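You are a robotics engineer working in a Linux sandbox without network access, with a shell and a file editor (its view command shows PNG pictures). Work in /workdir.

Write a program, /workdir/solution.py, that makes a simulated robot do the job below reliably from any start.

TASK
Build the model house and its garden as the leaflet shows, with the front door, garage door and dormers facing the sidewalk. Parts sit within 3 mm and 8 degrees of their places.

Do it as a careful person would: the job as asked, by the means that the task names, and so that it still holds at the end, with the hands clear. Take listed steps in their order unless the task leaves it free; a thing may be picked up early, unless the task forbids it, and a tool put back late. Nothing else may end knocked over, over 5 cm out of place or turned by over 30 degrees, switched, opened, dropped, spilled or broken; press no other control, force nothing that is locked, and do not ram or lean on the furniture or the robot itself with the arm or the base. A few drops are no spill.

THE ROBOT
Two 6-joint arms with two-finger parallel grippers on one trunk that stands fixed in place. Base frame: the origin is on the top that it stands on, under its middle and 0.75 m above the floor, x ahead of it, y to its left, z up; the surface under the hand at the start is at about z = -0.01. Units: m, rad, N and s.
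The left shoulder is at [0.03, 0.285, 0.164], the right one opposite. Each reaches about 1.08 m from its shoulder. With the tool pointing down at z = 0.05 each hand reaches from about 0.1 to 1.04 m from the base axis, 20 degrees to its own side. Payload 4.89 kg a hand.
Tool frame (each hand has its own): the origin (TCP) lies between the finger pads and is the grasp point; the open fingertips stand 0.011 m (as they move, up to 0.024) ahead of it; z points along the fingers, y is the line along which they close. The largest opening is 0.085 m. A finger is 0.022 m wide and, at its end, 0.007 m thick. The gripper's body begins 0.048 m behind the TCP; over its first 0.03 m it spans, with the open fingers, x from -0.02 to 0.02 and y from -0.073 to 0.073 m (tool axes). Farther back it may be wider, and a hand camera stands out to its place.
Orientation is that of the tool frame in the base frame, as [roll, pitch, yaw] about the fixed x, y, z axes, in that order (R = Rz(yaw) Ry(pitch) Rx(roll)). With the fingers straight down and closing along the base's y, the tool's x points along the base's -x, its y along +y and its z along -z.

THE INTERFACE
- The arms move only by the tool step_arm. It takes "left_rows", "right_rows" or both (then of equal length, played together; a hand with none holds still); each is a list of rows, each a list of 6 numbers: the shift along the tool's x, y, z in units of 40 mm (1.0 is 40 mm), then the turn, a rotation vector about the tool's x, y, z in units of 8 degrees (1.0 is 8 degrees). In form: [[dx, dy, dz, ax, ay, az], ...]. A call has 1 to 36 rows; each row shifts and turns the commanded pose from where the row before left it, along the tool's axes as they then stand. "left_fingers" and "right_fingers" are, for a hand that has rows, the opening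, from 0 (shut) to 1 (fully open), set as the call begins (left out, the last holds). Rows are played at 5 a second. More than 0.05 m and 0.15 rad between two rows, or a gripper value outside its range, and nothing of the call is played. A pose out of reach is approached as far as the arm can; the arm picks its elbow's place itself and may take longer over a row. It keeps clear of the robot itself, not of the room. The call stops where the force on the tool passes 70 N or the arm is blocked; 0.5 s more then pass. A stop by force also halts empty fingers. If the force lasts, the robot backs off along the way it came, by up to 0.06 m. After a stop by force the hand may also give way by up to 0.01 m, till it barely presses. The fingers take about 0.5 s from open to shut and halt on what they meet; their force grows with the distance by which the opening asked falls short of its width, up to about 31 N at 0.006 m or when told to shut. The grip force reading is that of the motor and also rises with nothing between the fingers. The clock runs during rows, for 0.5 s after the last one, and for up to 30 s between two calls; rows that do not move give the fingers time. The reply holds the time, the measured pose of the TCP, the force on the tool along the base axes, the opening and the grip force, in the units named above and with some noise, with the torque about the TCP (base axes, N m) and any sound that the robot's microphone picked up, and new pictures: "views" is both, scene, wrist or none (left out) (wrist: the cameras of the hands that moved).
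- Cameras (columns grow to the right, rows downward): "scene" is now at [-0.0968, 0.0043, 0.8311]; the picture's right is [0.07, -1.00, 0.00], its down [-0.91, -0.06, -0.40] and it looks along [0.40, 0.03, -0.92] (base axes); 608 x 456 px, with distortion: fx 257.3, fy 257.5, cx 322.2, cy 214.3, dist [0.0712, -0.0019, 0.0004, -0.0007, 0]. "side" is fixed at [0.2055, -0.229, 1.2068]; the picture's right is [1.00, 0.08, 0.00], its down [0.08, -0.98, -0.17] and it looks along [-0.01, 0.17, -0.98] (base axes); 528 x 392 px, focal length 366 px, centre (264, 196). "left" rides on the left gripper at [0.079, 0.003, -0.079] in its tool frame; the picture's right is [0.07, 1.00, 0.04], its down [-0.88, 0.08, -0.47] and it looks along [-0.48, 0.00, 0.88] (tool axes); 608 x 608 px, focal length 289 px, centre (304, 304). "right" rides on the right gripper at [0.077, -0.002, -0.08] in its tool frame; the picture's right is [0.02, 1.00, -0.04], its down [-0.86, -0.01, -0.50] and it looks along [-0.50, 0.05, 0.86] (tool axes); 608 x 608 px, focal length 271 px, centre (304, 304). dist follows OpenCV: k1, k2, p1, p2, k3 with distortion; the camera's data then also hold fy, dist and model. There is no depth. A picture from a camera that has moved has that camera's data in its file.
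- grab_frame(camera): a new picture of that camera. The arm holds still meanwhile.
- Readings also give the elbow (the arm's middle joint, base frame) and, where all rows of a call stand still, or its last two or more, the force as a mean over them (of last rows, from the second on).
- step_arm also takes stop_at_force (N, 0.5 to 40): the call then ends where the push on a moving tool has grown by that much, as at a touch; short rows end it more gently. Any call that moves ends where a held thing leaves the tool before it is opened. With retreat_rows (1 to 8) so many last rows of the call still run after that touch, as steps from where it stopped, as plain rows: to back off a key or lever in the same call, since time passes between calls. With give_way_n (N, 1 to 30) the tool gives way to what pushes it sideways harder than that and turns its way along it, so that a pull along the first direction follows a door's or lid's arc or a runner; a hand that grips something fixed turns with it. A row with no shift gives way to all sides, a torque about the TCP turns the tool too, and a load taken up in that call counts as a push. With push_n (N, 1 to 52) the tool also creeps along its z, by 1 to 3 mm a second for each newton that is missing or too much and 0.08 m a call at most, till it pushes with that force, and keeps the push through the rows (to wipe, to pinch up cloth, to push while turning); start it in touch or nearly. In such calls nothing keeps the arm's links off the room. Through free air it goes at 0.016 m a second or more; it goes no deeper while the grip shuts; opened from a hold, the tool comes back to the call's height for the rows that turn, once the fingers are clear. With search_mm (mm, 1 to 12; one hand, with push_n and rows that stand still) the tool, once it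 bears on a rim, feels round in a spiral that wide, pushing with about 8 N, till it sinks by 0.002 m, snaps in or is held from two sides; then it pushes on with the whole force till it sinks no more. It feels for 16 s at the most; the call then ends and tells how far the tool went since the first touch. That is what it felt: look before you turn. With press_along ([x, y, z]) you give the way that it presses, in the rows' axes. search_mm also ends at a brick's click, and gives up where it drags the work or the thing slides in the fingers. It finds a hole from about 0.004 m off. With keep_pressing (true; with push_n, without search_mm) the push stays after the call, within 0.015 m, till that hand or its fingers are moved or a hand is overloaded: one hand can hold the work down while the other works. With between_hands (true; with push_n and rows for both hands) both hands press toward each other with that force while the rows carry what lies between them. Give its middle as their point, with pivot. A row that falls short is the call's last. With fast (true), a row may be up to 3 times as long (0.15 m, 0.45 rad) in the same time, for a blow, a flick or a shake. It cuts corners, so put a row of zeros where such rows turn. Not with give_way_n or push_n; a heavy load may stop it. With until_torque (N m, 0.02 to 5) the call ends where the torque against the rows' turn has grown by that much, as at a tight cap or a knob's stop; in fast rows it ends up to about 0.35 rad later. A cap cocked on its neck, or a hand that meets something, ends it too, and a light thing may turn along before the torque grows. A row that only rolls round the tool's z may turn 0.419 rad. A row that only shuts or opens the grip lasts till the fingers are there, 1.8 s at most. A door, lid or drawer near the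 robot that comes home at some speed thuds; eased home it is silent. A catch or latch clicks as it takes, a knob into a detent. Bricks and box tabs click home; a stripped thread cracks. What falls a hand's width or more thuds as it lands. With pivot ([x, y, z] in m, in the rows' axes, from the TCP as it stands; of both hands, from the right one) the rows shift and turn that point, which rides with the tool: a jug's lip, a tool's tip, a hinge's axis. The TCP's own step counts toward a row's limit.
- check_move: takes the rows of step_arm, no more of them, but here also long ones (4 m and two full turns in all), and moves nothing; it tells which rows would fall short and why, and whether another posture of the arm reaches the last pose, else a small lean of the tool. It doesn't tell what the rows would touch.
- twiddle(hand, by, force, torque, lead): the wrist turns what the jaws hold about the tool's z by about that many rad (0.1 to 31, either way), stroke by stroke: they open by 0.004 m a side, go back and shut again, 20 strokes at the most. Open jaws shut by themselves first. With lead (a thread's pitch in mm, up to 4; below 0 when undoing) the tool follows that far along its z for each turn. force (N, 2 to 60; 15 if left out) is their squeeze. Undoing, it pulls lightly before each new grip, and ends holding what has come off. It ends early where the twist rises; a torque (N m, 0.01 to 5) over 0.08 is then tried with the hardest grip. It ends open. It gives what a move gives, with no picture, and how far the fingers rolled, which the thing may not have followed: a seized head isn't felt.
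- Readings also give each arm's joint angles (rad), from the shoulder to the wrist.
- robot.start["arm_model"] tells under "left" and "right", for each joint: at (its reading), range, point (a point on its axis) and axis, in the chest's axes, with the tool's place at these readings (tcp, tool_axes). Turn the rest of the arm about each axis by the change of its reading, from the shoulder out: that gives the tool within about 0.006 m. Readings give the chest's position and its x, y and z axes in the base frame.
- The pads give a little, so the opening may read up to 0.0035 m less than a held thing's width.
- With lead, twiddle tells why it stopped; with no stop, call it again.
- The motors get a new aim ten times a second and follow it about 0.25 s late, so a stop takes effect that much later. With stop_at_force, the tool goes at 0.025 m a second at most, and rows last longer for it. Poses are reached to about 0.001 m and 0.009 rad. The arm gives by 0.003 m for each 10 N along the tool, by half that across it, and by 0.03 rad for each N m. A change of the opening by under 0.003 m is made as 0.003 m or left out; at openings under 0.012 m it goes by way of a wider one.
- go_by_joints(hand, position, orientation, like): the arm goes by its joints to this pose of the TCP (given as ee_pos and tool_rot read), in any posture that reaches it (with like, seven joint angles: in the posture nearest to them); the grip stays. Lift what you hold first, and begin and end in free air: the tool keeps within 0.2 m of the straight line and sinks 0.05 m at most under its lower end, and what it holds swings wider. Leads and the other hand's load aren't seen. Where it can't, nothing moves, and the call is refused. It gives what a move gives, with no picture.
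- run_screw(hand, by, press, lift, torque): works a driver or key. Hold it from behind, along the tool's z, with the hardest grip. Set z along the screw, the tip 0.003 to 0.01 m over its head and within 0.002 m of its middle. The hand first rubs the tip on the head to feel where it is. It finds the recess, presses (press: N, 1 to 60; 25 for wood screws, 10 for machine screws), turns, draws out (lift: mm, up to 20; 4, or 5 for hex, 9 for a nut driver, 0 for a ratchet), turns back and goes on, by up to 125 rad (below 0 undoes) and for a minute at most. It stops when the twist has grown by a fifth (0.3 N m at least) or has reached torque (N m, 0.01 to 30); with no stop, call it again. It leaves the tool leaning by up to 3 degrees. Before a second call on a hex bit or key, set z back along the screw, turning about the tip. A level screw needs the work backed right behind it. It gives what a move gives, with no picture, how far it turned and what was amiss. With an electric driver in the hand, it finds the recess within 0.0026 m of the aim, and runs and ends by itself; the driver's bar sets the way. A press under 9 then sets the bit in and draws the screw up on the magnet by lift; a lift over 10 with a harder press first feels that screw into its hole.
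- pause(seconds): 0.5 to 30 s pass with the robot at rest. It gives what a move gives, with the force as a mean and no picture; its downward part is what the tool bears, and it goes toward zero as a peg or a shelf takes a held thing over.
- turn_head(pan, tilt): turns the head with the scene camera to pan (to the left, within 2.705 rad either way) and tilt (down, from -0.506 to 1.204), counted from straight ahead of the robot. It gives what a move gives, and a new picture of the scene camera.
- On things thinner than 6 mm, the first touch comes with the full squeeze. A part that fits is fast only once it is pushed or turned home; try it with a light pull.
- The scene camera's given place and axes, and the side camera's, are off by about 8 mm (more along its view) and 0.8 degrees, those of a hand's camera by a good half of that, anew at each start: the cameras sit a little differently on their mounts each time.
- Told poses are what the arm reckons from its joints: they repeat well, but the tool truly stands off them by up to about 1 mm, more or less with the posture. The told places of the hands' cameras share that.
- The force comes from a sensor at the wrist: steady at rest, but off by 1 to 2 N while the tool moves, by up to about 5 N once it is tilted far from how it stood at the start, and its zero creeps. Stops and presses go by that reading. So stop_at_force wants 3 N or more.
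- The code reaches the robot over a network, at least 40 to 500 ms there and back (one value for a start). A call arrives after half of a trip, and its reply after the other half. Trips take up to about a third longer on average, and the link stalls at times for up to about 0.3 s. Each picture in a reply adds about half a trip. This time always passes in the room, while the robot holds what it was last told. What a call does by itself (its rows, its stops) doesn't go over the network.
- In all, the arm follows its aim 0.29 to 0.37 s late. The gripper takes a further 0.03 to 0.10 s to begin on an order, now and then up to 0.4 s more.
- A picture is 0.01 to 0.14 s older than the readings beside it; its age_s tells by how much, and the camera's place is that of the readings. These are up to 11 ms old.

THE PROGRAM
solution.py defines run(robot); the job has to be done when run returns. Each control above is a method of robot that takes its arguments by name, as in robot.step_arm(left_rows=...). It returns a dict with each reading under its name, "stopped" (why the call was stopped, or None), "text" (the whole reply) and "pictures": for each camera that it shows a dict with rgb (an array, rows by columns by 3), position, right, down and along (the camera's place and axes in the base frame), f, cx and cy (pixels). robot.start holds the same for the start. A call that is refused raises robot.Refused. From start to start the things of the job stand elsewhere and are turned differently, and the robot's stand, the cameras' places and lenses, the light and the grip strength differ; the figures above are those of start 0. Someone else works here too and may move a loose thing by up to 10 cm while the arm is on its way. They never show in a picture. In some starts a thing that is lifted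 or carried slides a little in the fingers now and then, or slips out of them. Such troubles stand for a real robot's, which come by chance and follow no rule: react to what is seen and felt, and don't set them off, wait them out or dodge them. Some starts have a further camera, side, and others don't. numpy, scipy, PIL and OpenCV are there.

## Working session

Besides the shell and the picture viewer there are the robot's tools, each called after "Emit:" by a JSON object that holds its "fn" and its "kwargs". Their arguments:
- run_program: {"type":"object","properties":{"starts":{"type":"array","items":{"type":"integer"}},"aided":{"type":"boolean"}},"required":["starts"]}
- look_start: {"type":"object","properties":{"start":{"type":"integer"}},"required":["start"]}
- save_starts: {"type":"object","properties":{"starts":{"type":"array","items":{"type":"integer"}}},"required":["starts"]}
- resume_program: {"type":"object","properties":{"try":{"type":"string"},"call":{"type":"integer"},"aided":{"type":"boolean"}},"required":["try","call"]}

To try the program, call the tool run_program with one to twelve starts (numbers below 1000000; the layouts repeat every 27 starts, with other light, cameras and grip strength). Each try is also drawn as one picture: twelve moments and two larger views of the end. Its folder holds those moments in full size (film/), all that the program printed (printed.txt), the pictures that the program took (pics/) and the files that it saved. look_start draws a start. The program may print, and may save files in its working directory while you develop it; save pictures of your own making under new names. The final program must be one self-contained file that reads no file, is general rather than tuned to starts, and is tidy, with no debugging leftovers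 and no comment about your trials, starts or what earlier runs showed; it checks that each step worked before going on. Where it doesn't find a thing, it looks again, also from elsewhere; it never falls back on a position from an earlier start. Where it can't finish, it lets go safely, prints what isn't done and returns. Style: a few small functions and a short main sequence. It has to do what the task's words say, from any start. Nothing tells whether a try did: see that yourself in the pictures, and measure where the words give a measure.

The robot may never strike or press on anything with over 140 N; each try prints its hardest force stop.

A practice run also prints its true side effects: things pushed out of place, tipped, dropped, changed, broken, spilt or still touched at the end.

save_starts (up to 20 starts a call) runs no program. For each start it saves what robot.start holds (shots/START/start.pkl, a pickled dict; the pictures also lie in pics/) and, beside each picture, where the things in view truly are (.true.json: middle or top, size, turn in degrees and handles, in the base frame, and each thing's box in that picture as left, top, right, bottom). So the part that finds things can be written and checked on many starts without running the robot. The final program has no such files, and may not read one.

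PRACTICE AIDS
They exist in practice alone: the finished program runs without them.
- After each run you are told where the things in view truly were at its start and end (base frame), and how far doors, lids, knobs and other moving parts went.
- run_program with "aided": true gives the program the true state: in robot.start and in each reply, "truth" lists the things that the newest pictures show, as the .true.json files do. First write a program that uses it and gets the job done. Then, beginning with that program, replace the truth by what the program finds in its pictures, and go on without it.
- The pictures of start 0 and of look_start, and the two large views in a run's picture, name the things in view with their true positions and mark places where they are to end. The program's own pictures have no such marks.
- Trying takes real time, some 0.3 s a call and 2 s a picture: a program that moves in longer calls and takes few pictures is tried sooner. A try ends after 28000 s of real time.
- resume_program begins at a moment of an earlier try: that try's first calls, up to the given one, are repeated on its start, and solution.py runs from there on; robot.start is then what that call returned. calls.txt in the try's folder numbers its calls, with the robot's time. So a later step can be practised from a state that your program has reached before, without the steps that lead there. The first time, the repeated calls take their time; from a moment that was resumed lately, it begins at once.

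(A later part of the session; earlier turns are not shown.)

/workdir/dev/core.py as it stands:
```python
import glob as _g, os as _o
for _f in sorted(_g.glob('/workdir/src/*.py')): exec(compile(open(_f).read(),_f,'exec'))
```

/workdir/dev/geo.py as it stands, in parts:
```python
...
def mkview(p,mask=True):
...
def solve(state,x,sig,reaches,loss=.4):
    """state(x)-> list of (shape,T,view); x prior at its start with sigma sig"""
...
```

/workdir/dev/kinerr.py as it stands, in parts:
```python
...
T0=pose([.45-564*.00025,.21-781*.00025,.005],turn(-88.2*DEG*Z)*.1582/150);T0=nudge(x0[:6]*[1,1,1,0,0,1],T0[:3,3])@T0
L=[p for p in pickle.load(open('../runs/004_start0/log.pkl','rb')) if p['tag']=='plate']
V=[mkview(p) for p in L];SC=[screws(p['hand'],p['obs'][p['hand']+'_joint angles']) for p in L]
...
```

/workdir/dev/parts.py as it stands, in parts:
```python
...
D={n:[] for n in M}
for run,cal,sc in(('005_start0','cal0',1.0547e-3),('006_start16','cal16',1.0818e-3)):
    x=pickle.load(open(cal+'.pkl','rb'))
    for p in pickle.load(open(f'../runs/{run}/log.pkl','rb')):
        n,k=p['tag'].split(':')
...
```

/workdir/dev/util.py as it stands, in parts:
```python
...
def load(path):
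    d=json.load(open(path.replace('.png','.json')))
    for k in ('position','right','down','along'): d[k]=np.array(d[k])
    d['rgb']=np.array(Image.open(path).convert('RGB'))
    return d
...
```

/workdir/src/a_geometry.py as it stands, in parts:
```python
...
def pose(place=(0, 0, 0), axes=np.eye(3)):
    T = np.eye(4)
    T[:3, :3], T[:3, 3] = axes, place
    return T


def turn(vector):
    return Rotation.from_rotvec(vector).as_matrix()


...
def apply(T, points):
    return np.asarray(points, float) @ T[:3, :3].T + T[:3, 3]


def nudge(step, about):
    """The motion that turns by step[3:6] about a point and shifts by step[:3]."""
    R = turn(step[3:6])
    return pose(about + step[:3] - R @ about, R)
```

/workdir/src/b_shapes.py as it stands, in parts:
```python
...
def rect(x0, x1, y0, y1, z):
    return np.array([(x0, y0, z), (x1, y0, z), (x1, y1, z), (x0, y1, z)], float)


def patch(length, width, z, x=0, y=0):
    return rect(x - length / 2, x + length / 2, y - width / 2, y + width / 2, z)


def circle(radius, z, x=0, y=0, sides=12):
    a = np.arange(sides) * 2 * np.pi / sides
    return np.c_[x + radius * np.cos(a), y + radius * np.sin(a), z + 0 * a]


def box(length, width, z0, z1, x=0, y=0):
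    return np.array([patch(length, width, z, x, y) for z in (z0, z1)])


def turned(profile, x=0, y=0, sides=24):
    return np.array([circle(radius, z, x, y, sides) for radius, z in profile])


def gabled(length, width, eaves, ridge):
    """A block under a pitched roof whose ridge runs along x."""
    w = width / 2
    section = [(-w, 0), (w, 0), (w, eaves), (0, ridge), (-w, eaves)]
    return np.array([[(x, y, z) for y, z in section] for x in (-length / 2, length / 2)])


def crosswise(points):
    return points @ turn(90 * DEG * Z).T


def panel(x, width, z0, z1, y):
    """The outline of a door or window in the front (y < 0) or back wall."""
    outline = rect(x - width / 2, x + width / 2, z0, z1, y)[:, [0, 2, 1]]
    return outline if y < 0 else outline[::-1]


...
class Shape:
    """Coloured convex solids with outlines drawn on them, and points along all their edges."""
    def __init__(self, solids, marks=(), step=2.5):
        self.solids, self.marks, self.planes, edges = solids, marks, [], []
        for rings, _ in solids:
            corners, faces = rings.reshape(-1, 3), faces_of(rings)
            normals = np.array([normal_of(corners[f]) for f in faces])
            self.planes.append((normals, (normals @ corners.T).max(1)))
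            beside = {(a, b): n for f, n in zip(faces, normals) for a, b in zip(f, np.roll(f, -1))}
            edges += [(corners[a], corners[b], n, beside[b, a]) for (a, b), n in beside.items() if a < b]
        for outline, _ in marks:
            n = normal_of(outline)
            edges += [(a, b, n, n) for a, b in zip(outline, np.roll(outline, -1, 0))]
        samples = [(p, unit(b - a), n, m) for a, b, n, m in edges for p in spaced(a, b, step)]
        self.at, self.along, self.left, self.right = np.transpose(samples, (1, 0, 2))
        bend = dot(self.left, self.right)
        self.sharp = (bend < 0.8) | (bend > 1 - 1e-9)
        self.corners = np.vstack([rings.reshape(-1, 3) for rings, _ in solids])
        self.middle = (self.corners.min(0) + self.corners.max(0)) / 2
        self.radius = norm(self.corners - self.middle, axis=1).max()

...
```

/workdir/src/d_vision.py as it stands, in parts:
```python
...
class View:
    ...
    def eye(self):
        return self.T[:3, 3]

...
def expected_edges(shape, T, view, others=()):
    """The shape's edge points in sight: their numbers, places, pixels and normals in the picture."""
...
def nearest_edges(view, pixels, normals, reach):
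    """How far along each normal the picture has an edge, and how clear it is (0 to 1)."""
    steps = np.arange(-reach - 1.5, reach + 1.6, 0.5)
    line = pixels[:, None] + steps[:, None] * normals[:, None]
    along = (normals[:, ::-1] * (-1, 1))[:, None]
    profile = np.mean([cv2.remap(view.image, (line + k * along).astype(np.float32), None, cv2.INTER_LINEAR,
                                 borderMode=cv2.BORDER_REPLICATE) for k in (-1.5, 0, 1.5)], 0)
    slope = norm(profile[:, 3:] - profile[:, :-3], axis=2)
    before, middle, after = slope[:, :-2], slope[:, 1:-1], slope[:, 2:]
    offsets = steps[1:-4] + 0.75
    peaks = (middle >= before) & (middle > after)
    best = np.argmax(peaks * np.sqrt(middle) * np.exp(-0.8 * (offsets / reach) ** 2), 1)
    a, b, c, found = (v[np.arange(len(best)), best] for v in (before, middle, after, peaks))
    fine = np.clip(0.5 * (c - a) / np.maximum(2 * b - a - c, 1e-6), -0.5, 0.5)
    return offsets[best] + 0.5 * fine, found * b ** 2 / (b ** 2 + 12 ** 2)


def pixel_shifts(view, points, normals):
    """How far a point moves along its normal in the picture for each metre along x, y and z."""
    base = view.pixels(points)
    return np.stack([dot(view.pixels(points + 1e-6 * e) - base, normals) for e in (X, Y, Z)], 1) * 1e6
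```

View /workdir/view/a.png

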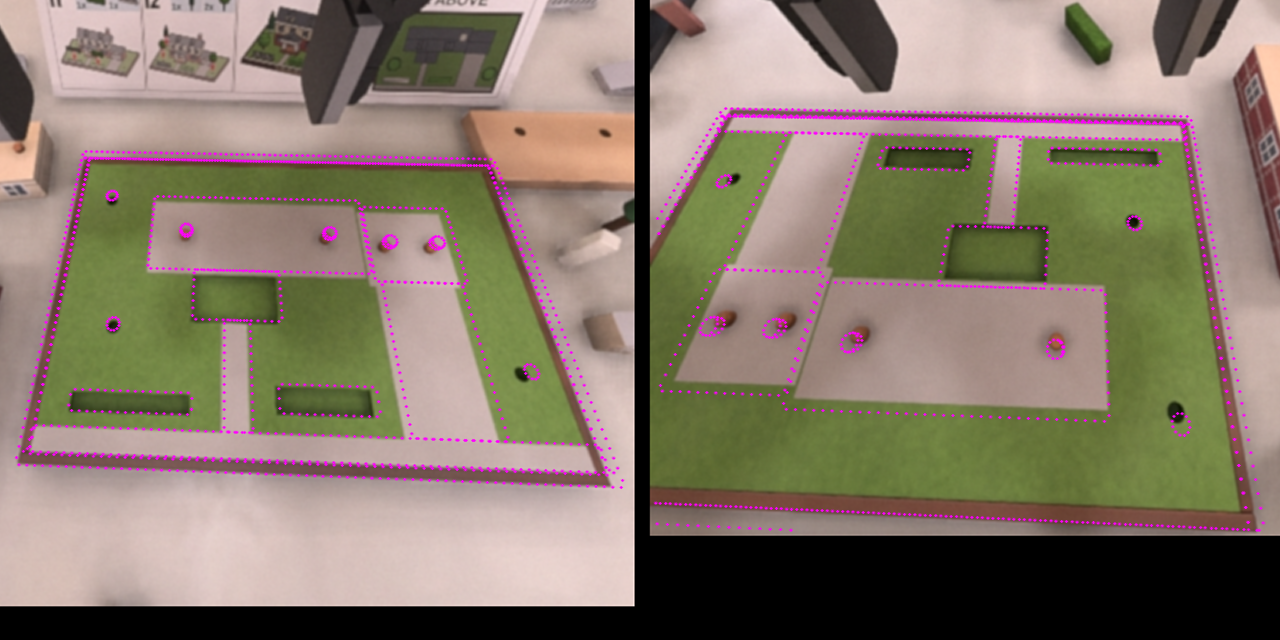

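```bash
cd /workdir/src && sed -i 's/(bend < 0.8)/(bend < 0.72)/' b_shapes.py && cat > c_kit.py <<'EOF'


# ------------------------------------------------------------------- the kit
# A part's x runs to the right and its y away from the sidewalk; z = 0 is its underside.
# Colours are shares of the table's colour.

WHITE, GREY, SLATE = (0.95, 0.95, 0.95), (0.85, 0.87, 0.9), (0.32, 0.34, 0.38)
BRICK, CLAY, BROWN = (0.55, 0.33, 0.3), (0.8, 0.62, 0.55), (0.68, 0.44, 0.32)
CREAM, WOOD, BARK = (0.95, 0.9, 0.7), (1.0, 0.78, 0.52), (0.32, 0.24, 0.2)
GRASS, LEAF, FIR, PANE = (0.45, 0.65, 0.33), (0.28, 0.44, 0.2), (0.16, 0.27, 0.2), (0.4, 0.45, 0.48)
PLATE_HEIGHT = 18


def pegs(apart, z, x=0, y=0):
    return [(turned([(3.9, z), (3.9, z + 5.7)], x + side * apart / 2, y, 12), BROWN) for side in (-1, 1)]


def storey(length, height, pegs_apart, colour, panels):
    return Shape([(box(length, 54, 0, height), colour), *pegs(pegs_apart, height)],
                 [(patch(length - 0.1, 53.9, height), CREAM), *panels])


def tree(crown, colour):
    trunk = turned([(3.9, 0.3), (3.9, crown[0][1])], sides=12)
    return Shape([(turned(crown), colour), (trunk, BARK)])


def roof_pocket(length, width, x, y):
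    outline = patch(length, width, 36, x, y)
    return outline - np.outer(abs(outline[:, 1]), Z) * 27.5 / 29.5


LAWNS = [[(-155, -83), (-48, -83), (-48, -23.8), (-68.4, -23.8), (-68.4, 8), (-100, 8), (-100, 62),
          (50, 62), (50, 57), (111.5, 57), (111.5, 3), (107.5, 3), (107.5, -83), (155, -83), (155, 95),
          (-155, 95)],
         [(-32, -83), (55.5, -83), (55.5, 3), (51.5, 3), (51.5, 8), (-11.6, 8), (-11.6, -23.8), (-32, -23.8)]]
LAWN_MARKS = [(np.pad(np.array(lawn), ((0, 0), (0, 1))), GRASS) for lawn in LAWNS]
LAWN = Shape([(box(310, 178, -0.1, 0, 0, 6), GRASS)], LAWN_MARKS, step=6)
PLATE = Shape([(box(322, 202, -PLATE_HEIGHT, 0), BARK), *pegs(100, 0, -25, 35), *pegs(32, 0, 81.5, 30)],
              [(rect(-155, 155, -95, 95, 0), GREY), *LAWN_MARKS,
               (patch(56.8, 14.8, 0, 12, -66), GRASS), (patch(70.8, 10.8, 0, -102, -70), GRASS),
               *[(circle(4.2, 0, x, y), FIR) for x, y in ((-132, 62), (-118, -28), (133, -48))]], step=4)

DECK = Shape([(box(56, 30, 0, 13), BROWN)], [(patch(11.6, 11.6, 13, x), BARK) for x in (-19, 19)])
GROUND_FLOOR = storey(150, 40, 76, BRICK, [
    *[(panel(x, 16, 14, 31.5, 27), PANE) for x in (-46, 0, 46)], (panel(-59, 16, 14, 31.5, -27), PANE),
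    (panel(-15, 16, 9, 35, -27), PANE), (panel(43, 36, 14, 31.5, -27), PANE)])
UPPER_FLOOR = storey(150, 32, 124, CREAM, [
    (panel(x, 14, 9, 25, y), PANE) for x in (-56, -20, 20, 56) for y in (-27, 27)])
GARAGE = storey(60, 34, 40, BRICK, [(panel(0, 47, 0.1, 27, -27), WHITE)])
GARAGE_ROOF = Shape([(gabled(60, 58, 8, 26), GREY)])
PORCH_ROOF = Shape([(crosswise(gabled(30, 56, 8, 20)), GREY)])
MAIN_ROOF = Shape([(gabled(156, 59, 8.5, 36), SLATE)], [
    *[(roof_pocket(22.8, 20.4, x, -14), SLATE) for x in (-34, 34)], (roof_pocket(14.8, 14.8, 62, 6), SLATE)])
COLUMN = Shape([(box(10.6, 10.6, 0.2, 39.8), WHITE)], step=2)
CHIMNEY = Shape([(box(13.6, 13.6, 0.2, 34.3), CLAY), (box(16, 16, 34.3, 37), GREY)], step=2)
DORMER = Shape([(crosswise(gabled(20, 22, 24, 32)), GREY)],
               [(panel(0, 14, 10.7, 21, y), PANE) for y in (-10, 10)], step=2)
HEDGE = Shape([(box(55, 13.6, 0.6, 20.4), LEAF)])
FENCE = Shape([(box(70, 10, 0, 6.5), WHITE), *[(box(4, 3, 6.5, 23, 8 * k), WHITE) for k in range(-4, 5)]])
ROUND_TREE = tree([(7.7, 26), (15.1, 32), (18, 40), (18, 50), (14.1, 59), (5, 64)], LEAF)
CYPRESS = tree([(5.1, 22), (11, 28), (11, 47.5), (7.3, 69), (1, 86)], FIR)
EOF
cat >> d_vision.py <<'EOF'


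def adjust(scene, spread, reaches):
    """Finds the numbers x for which the (shape, pose, view, others) of scene(x) match their pictures.

    They start from zero, and spread tells how far each is likely to be off."""
    x = np.zeros(len(spread))
    for reach in reaches:
        found = []
        for shape, T, view, others in scene(x * spread):
            k, _, pixels, normals = expected_edges(shape, T, view, others)
            found.append((shape.at[k], pixels, normals, *nearest_edges(view, pixels, normals, reach)))
        slopes = np.transpose([np.concatenate([
            dot(view.pixels(apply(T, at)) - pixels, normals) * 1e4
            for (_, T, view, _), (at, pixels, normals, *_) in zip(scene((x + 1e-4 * e) * spread), found)])
            for e in np.eye(len(x))])
        gaps, clear = (np.concatenate([f[i] for f in found]) for i in (3, 4))
        step = 0 * x
        for slack in (reach / 1.5, reach / 2, reach / 3, reach / 3):
            weighted = slopes.T * clear / (1 + ((gaps - slopes @ step) / slack) ** 2) ** 2
            step = np.linalg.solve(weighted @ slopes + np.eye(len(x)), weighted @ gaps - x)
        x += step
    return x * spread


def greenness(image):
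    red, green, blue = np.moveaxis(image.astype(np.float32), -1, 0)
    return (2 * green - red - blue) / (red + green + blue + 30)


def in_green(view):
    """The view with nothing but the lawn's colour in it."""
    red, green, blue = np.moveaxis(view.image, -1, 0)
    lawn = np.clip((green - np.maximum(red, blue)) / (green + 15) * 6, 0, 1) * 100
    return replace(view, image=np.dstack([cv2.GaussianBlur(lawn, (0, 0), 1)] * 3))
EOF
python3 - <<'EOF'
s=open('d_vision.py').read()
a=s.index("def pixel_shifts");b=s.index("def adjust")
s=s[:a]+s[b:]
s=s.replace('''    steps = np.arange(-reach''','''    if not len(pixels):
        return np.zeros((2, 0))
    steps = np.arange(-reach''')
open('d_vision.py','w').write(s)
EOF
cd ../dev && cat > cal2.py <<'EOF'
from geo import *
import time
for name,run,T0 in(('cal16','006_start16',pose([.338,-.056,.013],turn(-95*DEG*Z)*.00106)),('cal0','004_start0',pose([.313,.018,.013],turn(-88*DEG*Z)*.00103))):
    V=[mkview(p) for p in pickle.load(open(f'../runs/{run}/log.pkl','rb')) if p['tag'][:5]=='plate']
    for sf in (.01,1e-6):
        t=time.time();tot=np.zeros(33)
        def scene(x):
            x=x+tot;T=nudge(x[:6],T0[:3,3])@T0@pose(axes=np.eye(3)*(1+x[30]));out=[]
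            for v in VV:
                i=6 if v.hand=='left' else 18
                out.append((s,T,replace(v,T=nudge(x[i+6:i+12],.31*X)@v.T@nudge(x[i:i+6],0*X),f=v.f*(1+x[31+(i>6)])),()))
            return out
        sp=np.array([.01]*3+[1e-6,1e-6,.05]+([.005]*3+[.01]*3+[.001]*6)*2+[.02,sf,sf])
        s,VV=LAWN,[in_green(v) for v in V];tot=tot+adjust(scene,sp,(16,12,8,4,3))
        s,VV=PLATE,V;y=adjust(scene,sp,(3,2,1.5));tot=tot+y
        print(name,(tot[:30]*1000).reshape(5,6),tot[30:],scene(0*y)[0][1][:3,3]*1000,norm(scene(0*y)[0][1][:3,0]),time.time()-t)
        print(np.round([np.median(abs(nearest_edges(v,*expected_edges(s,T,v)[2:],3)[0])) for s,T,v,_ in scene(0*y)],2))
    pickle.dump(tot,open(name+'.pkl','wb'))
EOF
python3 cal2.py; python3 parts.py 'brick ground floor' 'porch deck' 'porch roof' 'picket fence' | grep -v median
```

```text
cal16 [[-3.281  1.187 -1.659 -0.     0.    -9.621]
 [ 1.939 -1.17   1.011  2.922 -2.719  1.08 ]
 [ 0.197  0.03  -0.124  0.413 -1.206 -0.234]
 [-1.415 -0.342 -6.648 -2.856 -1.529  4.341]
 [-0.164 -0.042  0.14  -0.321 -0.743  0.241]] [ 0.024 -0.001 -0.001] [334.719 -54.813  11.341] 0.0010856095261065235 0.4148890972137451
[0.13 0.18 0.15 0.23 0.19 0.22 0.24 0.17 0.17 0.25]
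cal16 [[ -3.322   1.259  -1.738   0.      0.    -10.183]
 [  1.938  -1.303   1.142   2.744  -2.859   1.65 ]
 [  0.199   0.031  -0.111   0.28   -1.213  -0.197]
 [ -1.415  -0.497  -6.593  -2.985  -1.697   4.85 ]
 [ -0.166  -0.044   0.128  -0.431  -0.782   0.204]] [ 0.023 -0.    -0.   ] [334.678 -54.741  11.262] 0.0010844378771699182 0.41387271881103516
[0.14 0.18 0.15 0.23 0.19 0.21 0.24 0.17 0.18 0.25]
cal0 [[-1.486 -1.831 -3.672 -0.     0.    -9.456]
 [ 1.938  2.1   -5.264 -5.23  -7.547  6.12 ]
 [ 0.351  0.17   0.069  0.279 -1.431  0.331]
 [-7.161  2.329 -8.157 -7.511  6.746  1.519]
 [-0.337 -0.152 -0.032 -0.053  0.173 -0.328]] [0.023 0.    0.   ] [311.514  16.169   9.328] 0.0010540421108049982 1.1990618705749512
[0.18 0.29 0.27 0.17 0.25 0.21 0.15 0.18 0.16 0.38 0.2  0.18 0.23 0.23 0.19 0.25 0.26 0.18 0.16 0.19 0.16 0.2  0.21 0.26 0.26 0.18 0.21 0.23 0.18 0.25]
cal0 [[-1.486 -1.831 -3.661 -0.     0.    -9.443]
 [ 1.941  2.097 -5.247 -5.257 -7.555  6.117]
 [ 0.352  0.17   0.074  0.275 -1.449  0.342]
 [-7.162  2.337 -8.089 -7.516  6.757  1.505]
 [-0.338 -0.152 -0.037 -0.047  0.115 -0.339]] [ 0.023 -0.    -0.   ] [311.514  16.169   9.339] 0.0010540834491064323 1.089332103729248
[0.18 0.29 0.27 0.17 0.25 0.21 0.15 0.18 0.16 0.38 0.2  0.18 0.23 0.23 0.19 0.25 0.26 0.18 0.17 0.19 0.16 0.2  0.21 0.26 0.26 0.18 0.22 0.23 0.18 0.25]
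   brick ground floor {'p': 38.17, 'r': 3.83, 'c': -0.01, 'w': 15.74, 'z0': 13.95, 'z1': 31.55, 'a': 44.31, 'f1': -57.11, 'f2': 43.48, 'fw': 35.84, 'dx': -14.84, 'dw': 16.46, 'd0': 8.58, 'd1': 35.07}
   porch deck {'x': 19.24, 'y': -0.08, 'L': 11.33}
   porch roof {'e': 7.74}
   picket fence {'h': 6.66, 'w': 3.4, 'd': 8.17, 't': 3.63}
```

View /workdir/view/a.png

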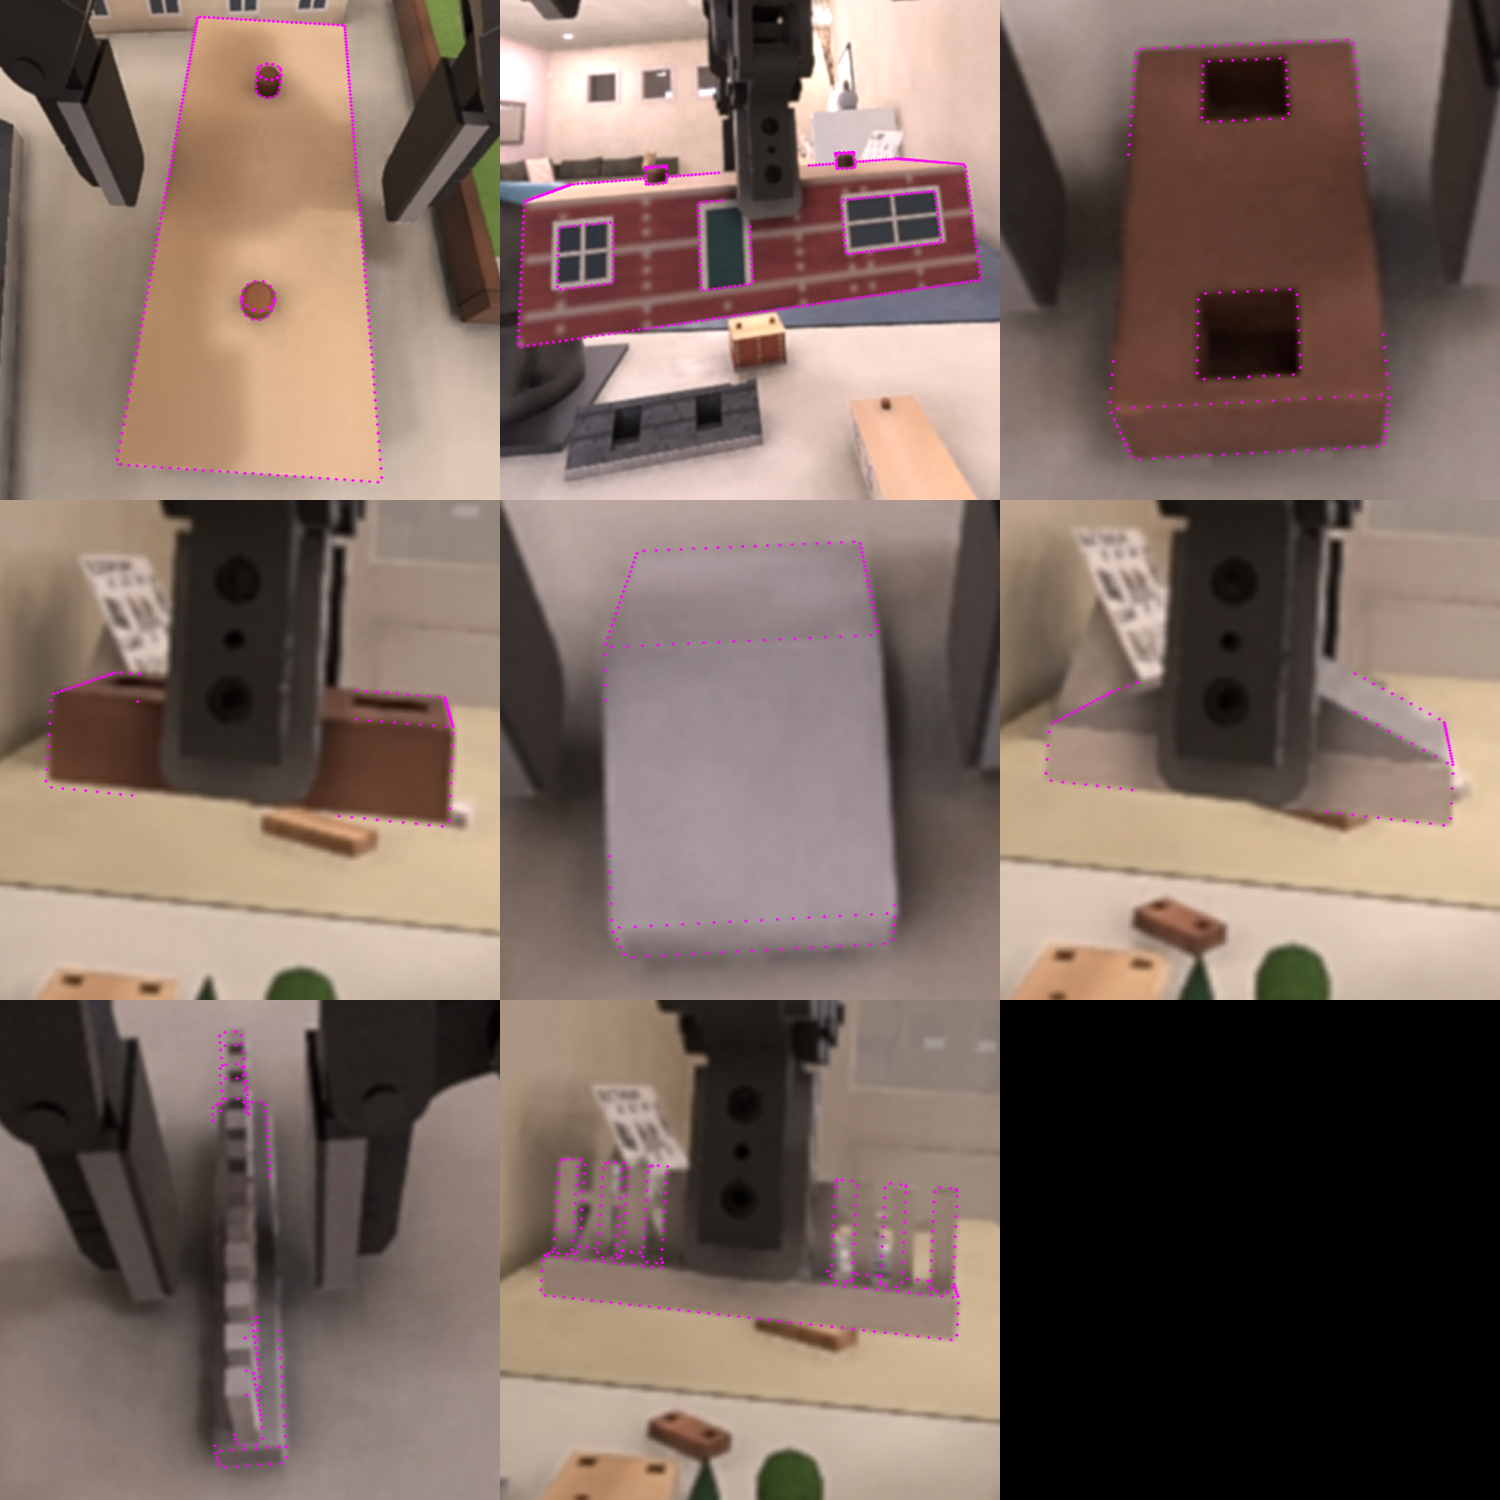

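```bash
cd /workdir && ls -la . src dev runs
```

```text
.:
total 48
drwxr-xr-x  9 agent agent 4096 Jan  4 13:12 .
drwxr-xr-x 22 root  root  4096 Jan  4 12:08 ..
drwxr-xr-x  2 agent agent 4096 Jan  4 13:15 dev
drwxr-xr-x  2 agent agent 4096 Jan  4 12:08 pics
drwxr-xr-x  7 agent agent 4096 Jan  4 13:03 runs
drwxr-xr-x 38 agent agent 4096 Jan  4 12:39 shots
-rw-r--r--  1 agent agent 7314 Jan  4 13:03 solution.py
drwxr-xr-x  2 agent agent 4096 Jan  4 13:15 src
drwxr-xr-x  3 agent agent 4096 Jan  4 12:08 start0
drwxr-xr-x  2 agent agent 4096 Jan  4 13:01 view

dev:
total 84
drwxr-xr-x 2 agent agent 4096 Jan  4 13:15 .
drwxr-xr-x 9 agent agent 4096 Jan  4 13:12 ..
-rw-r--r-- 1 agent agent  415 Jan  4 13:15 cal0.pkl
-rw-r--r-- 1 agent agent  706 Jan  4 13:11 cal0.py
-rw-r--r-- 1 agent agent  415 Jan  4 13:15 cal16.pkl
-rw-r--r-- 1 agent agent 1967 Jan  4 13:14 cal16.py
-rw-r--r-- 1 agent agent 1200 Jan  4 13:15 cal2.py
-rw-r--r-- 1 agent agent  117 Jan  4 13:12 core.py
-rw-r--r-- 1 agent agent 3100 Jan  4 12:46 explore_base.py
-rw-r--r-- 1 agent agent 2324 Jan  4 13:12 geo.py
-rw-r--r-- 1 agent agent 1674 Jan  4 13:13 kinerr.py
-rw-r--r-- 1 agent agent  728 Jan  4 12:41 leaf.py
-rw-r--r-- 1 agent agent 3051 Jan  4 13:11 lim.py
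-rw-r--r-- 1 agent agent 4494 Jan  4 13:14 parts.py
-rw-r--r-- 1 agent agent  348 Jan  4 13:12 pegs.py
-rw-r--r-- 1 agent agent 2748 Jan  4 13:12 plate.py
-rw-r--r-- 1 agent agent  679 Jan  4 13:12 plate0.pkl
-rw-r--r-- 1 agent agent  911 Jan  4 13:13 sizes.py
-rw-r--r-- 1 agent agent  841 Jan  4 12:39 tab.py
-rw-r--r-- 1 agent agent 1271 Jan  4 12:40 util.py

runs:
total 28
drwxr-xr-x 7 agent agent 4096 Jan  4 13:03 .
drwxr-xr-x 9 agent agent 4096 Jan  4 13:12 ..
drwxr-xr-x 4 agent agent 4096 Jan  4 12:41 003_start0
drwxr-xr-x 4 agent agent 4096 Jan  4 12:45 004_start0
drwxr-xr-x 4 agent agent 4096 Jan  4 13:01 005_start0
drwxr-xr-x 4 agent agent 4096 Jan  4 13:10 006_start16
drwxr-xr-x 4 agent agent 4096 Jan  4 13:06 006_start2

src:
total 32
drwxr-xr-x 2 agent agent 4096 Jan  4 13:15 .
drwxr-xr-x 9 agent agent 4096 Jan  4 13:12 ..
-rw-r--r-- 1 agent agent 1240 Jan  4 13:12 a_geometry.py
-rw-r--r-- 1 agent agent 4207 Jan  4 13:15 b_shapes.py
-rw-r--r-- 1 agent agent 3516 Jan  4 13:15 c_kit.py
-rw-r--r-- 1 agent agent 4591 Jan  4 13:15 d_vision.py
```

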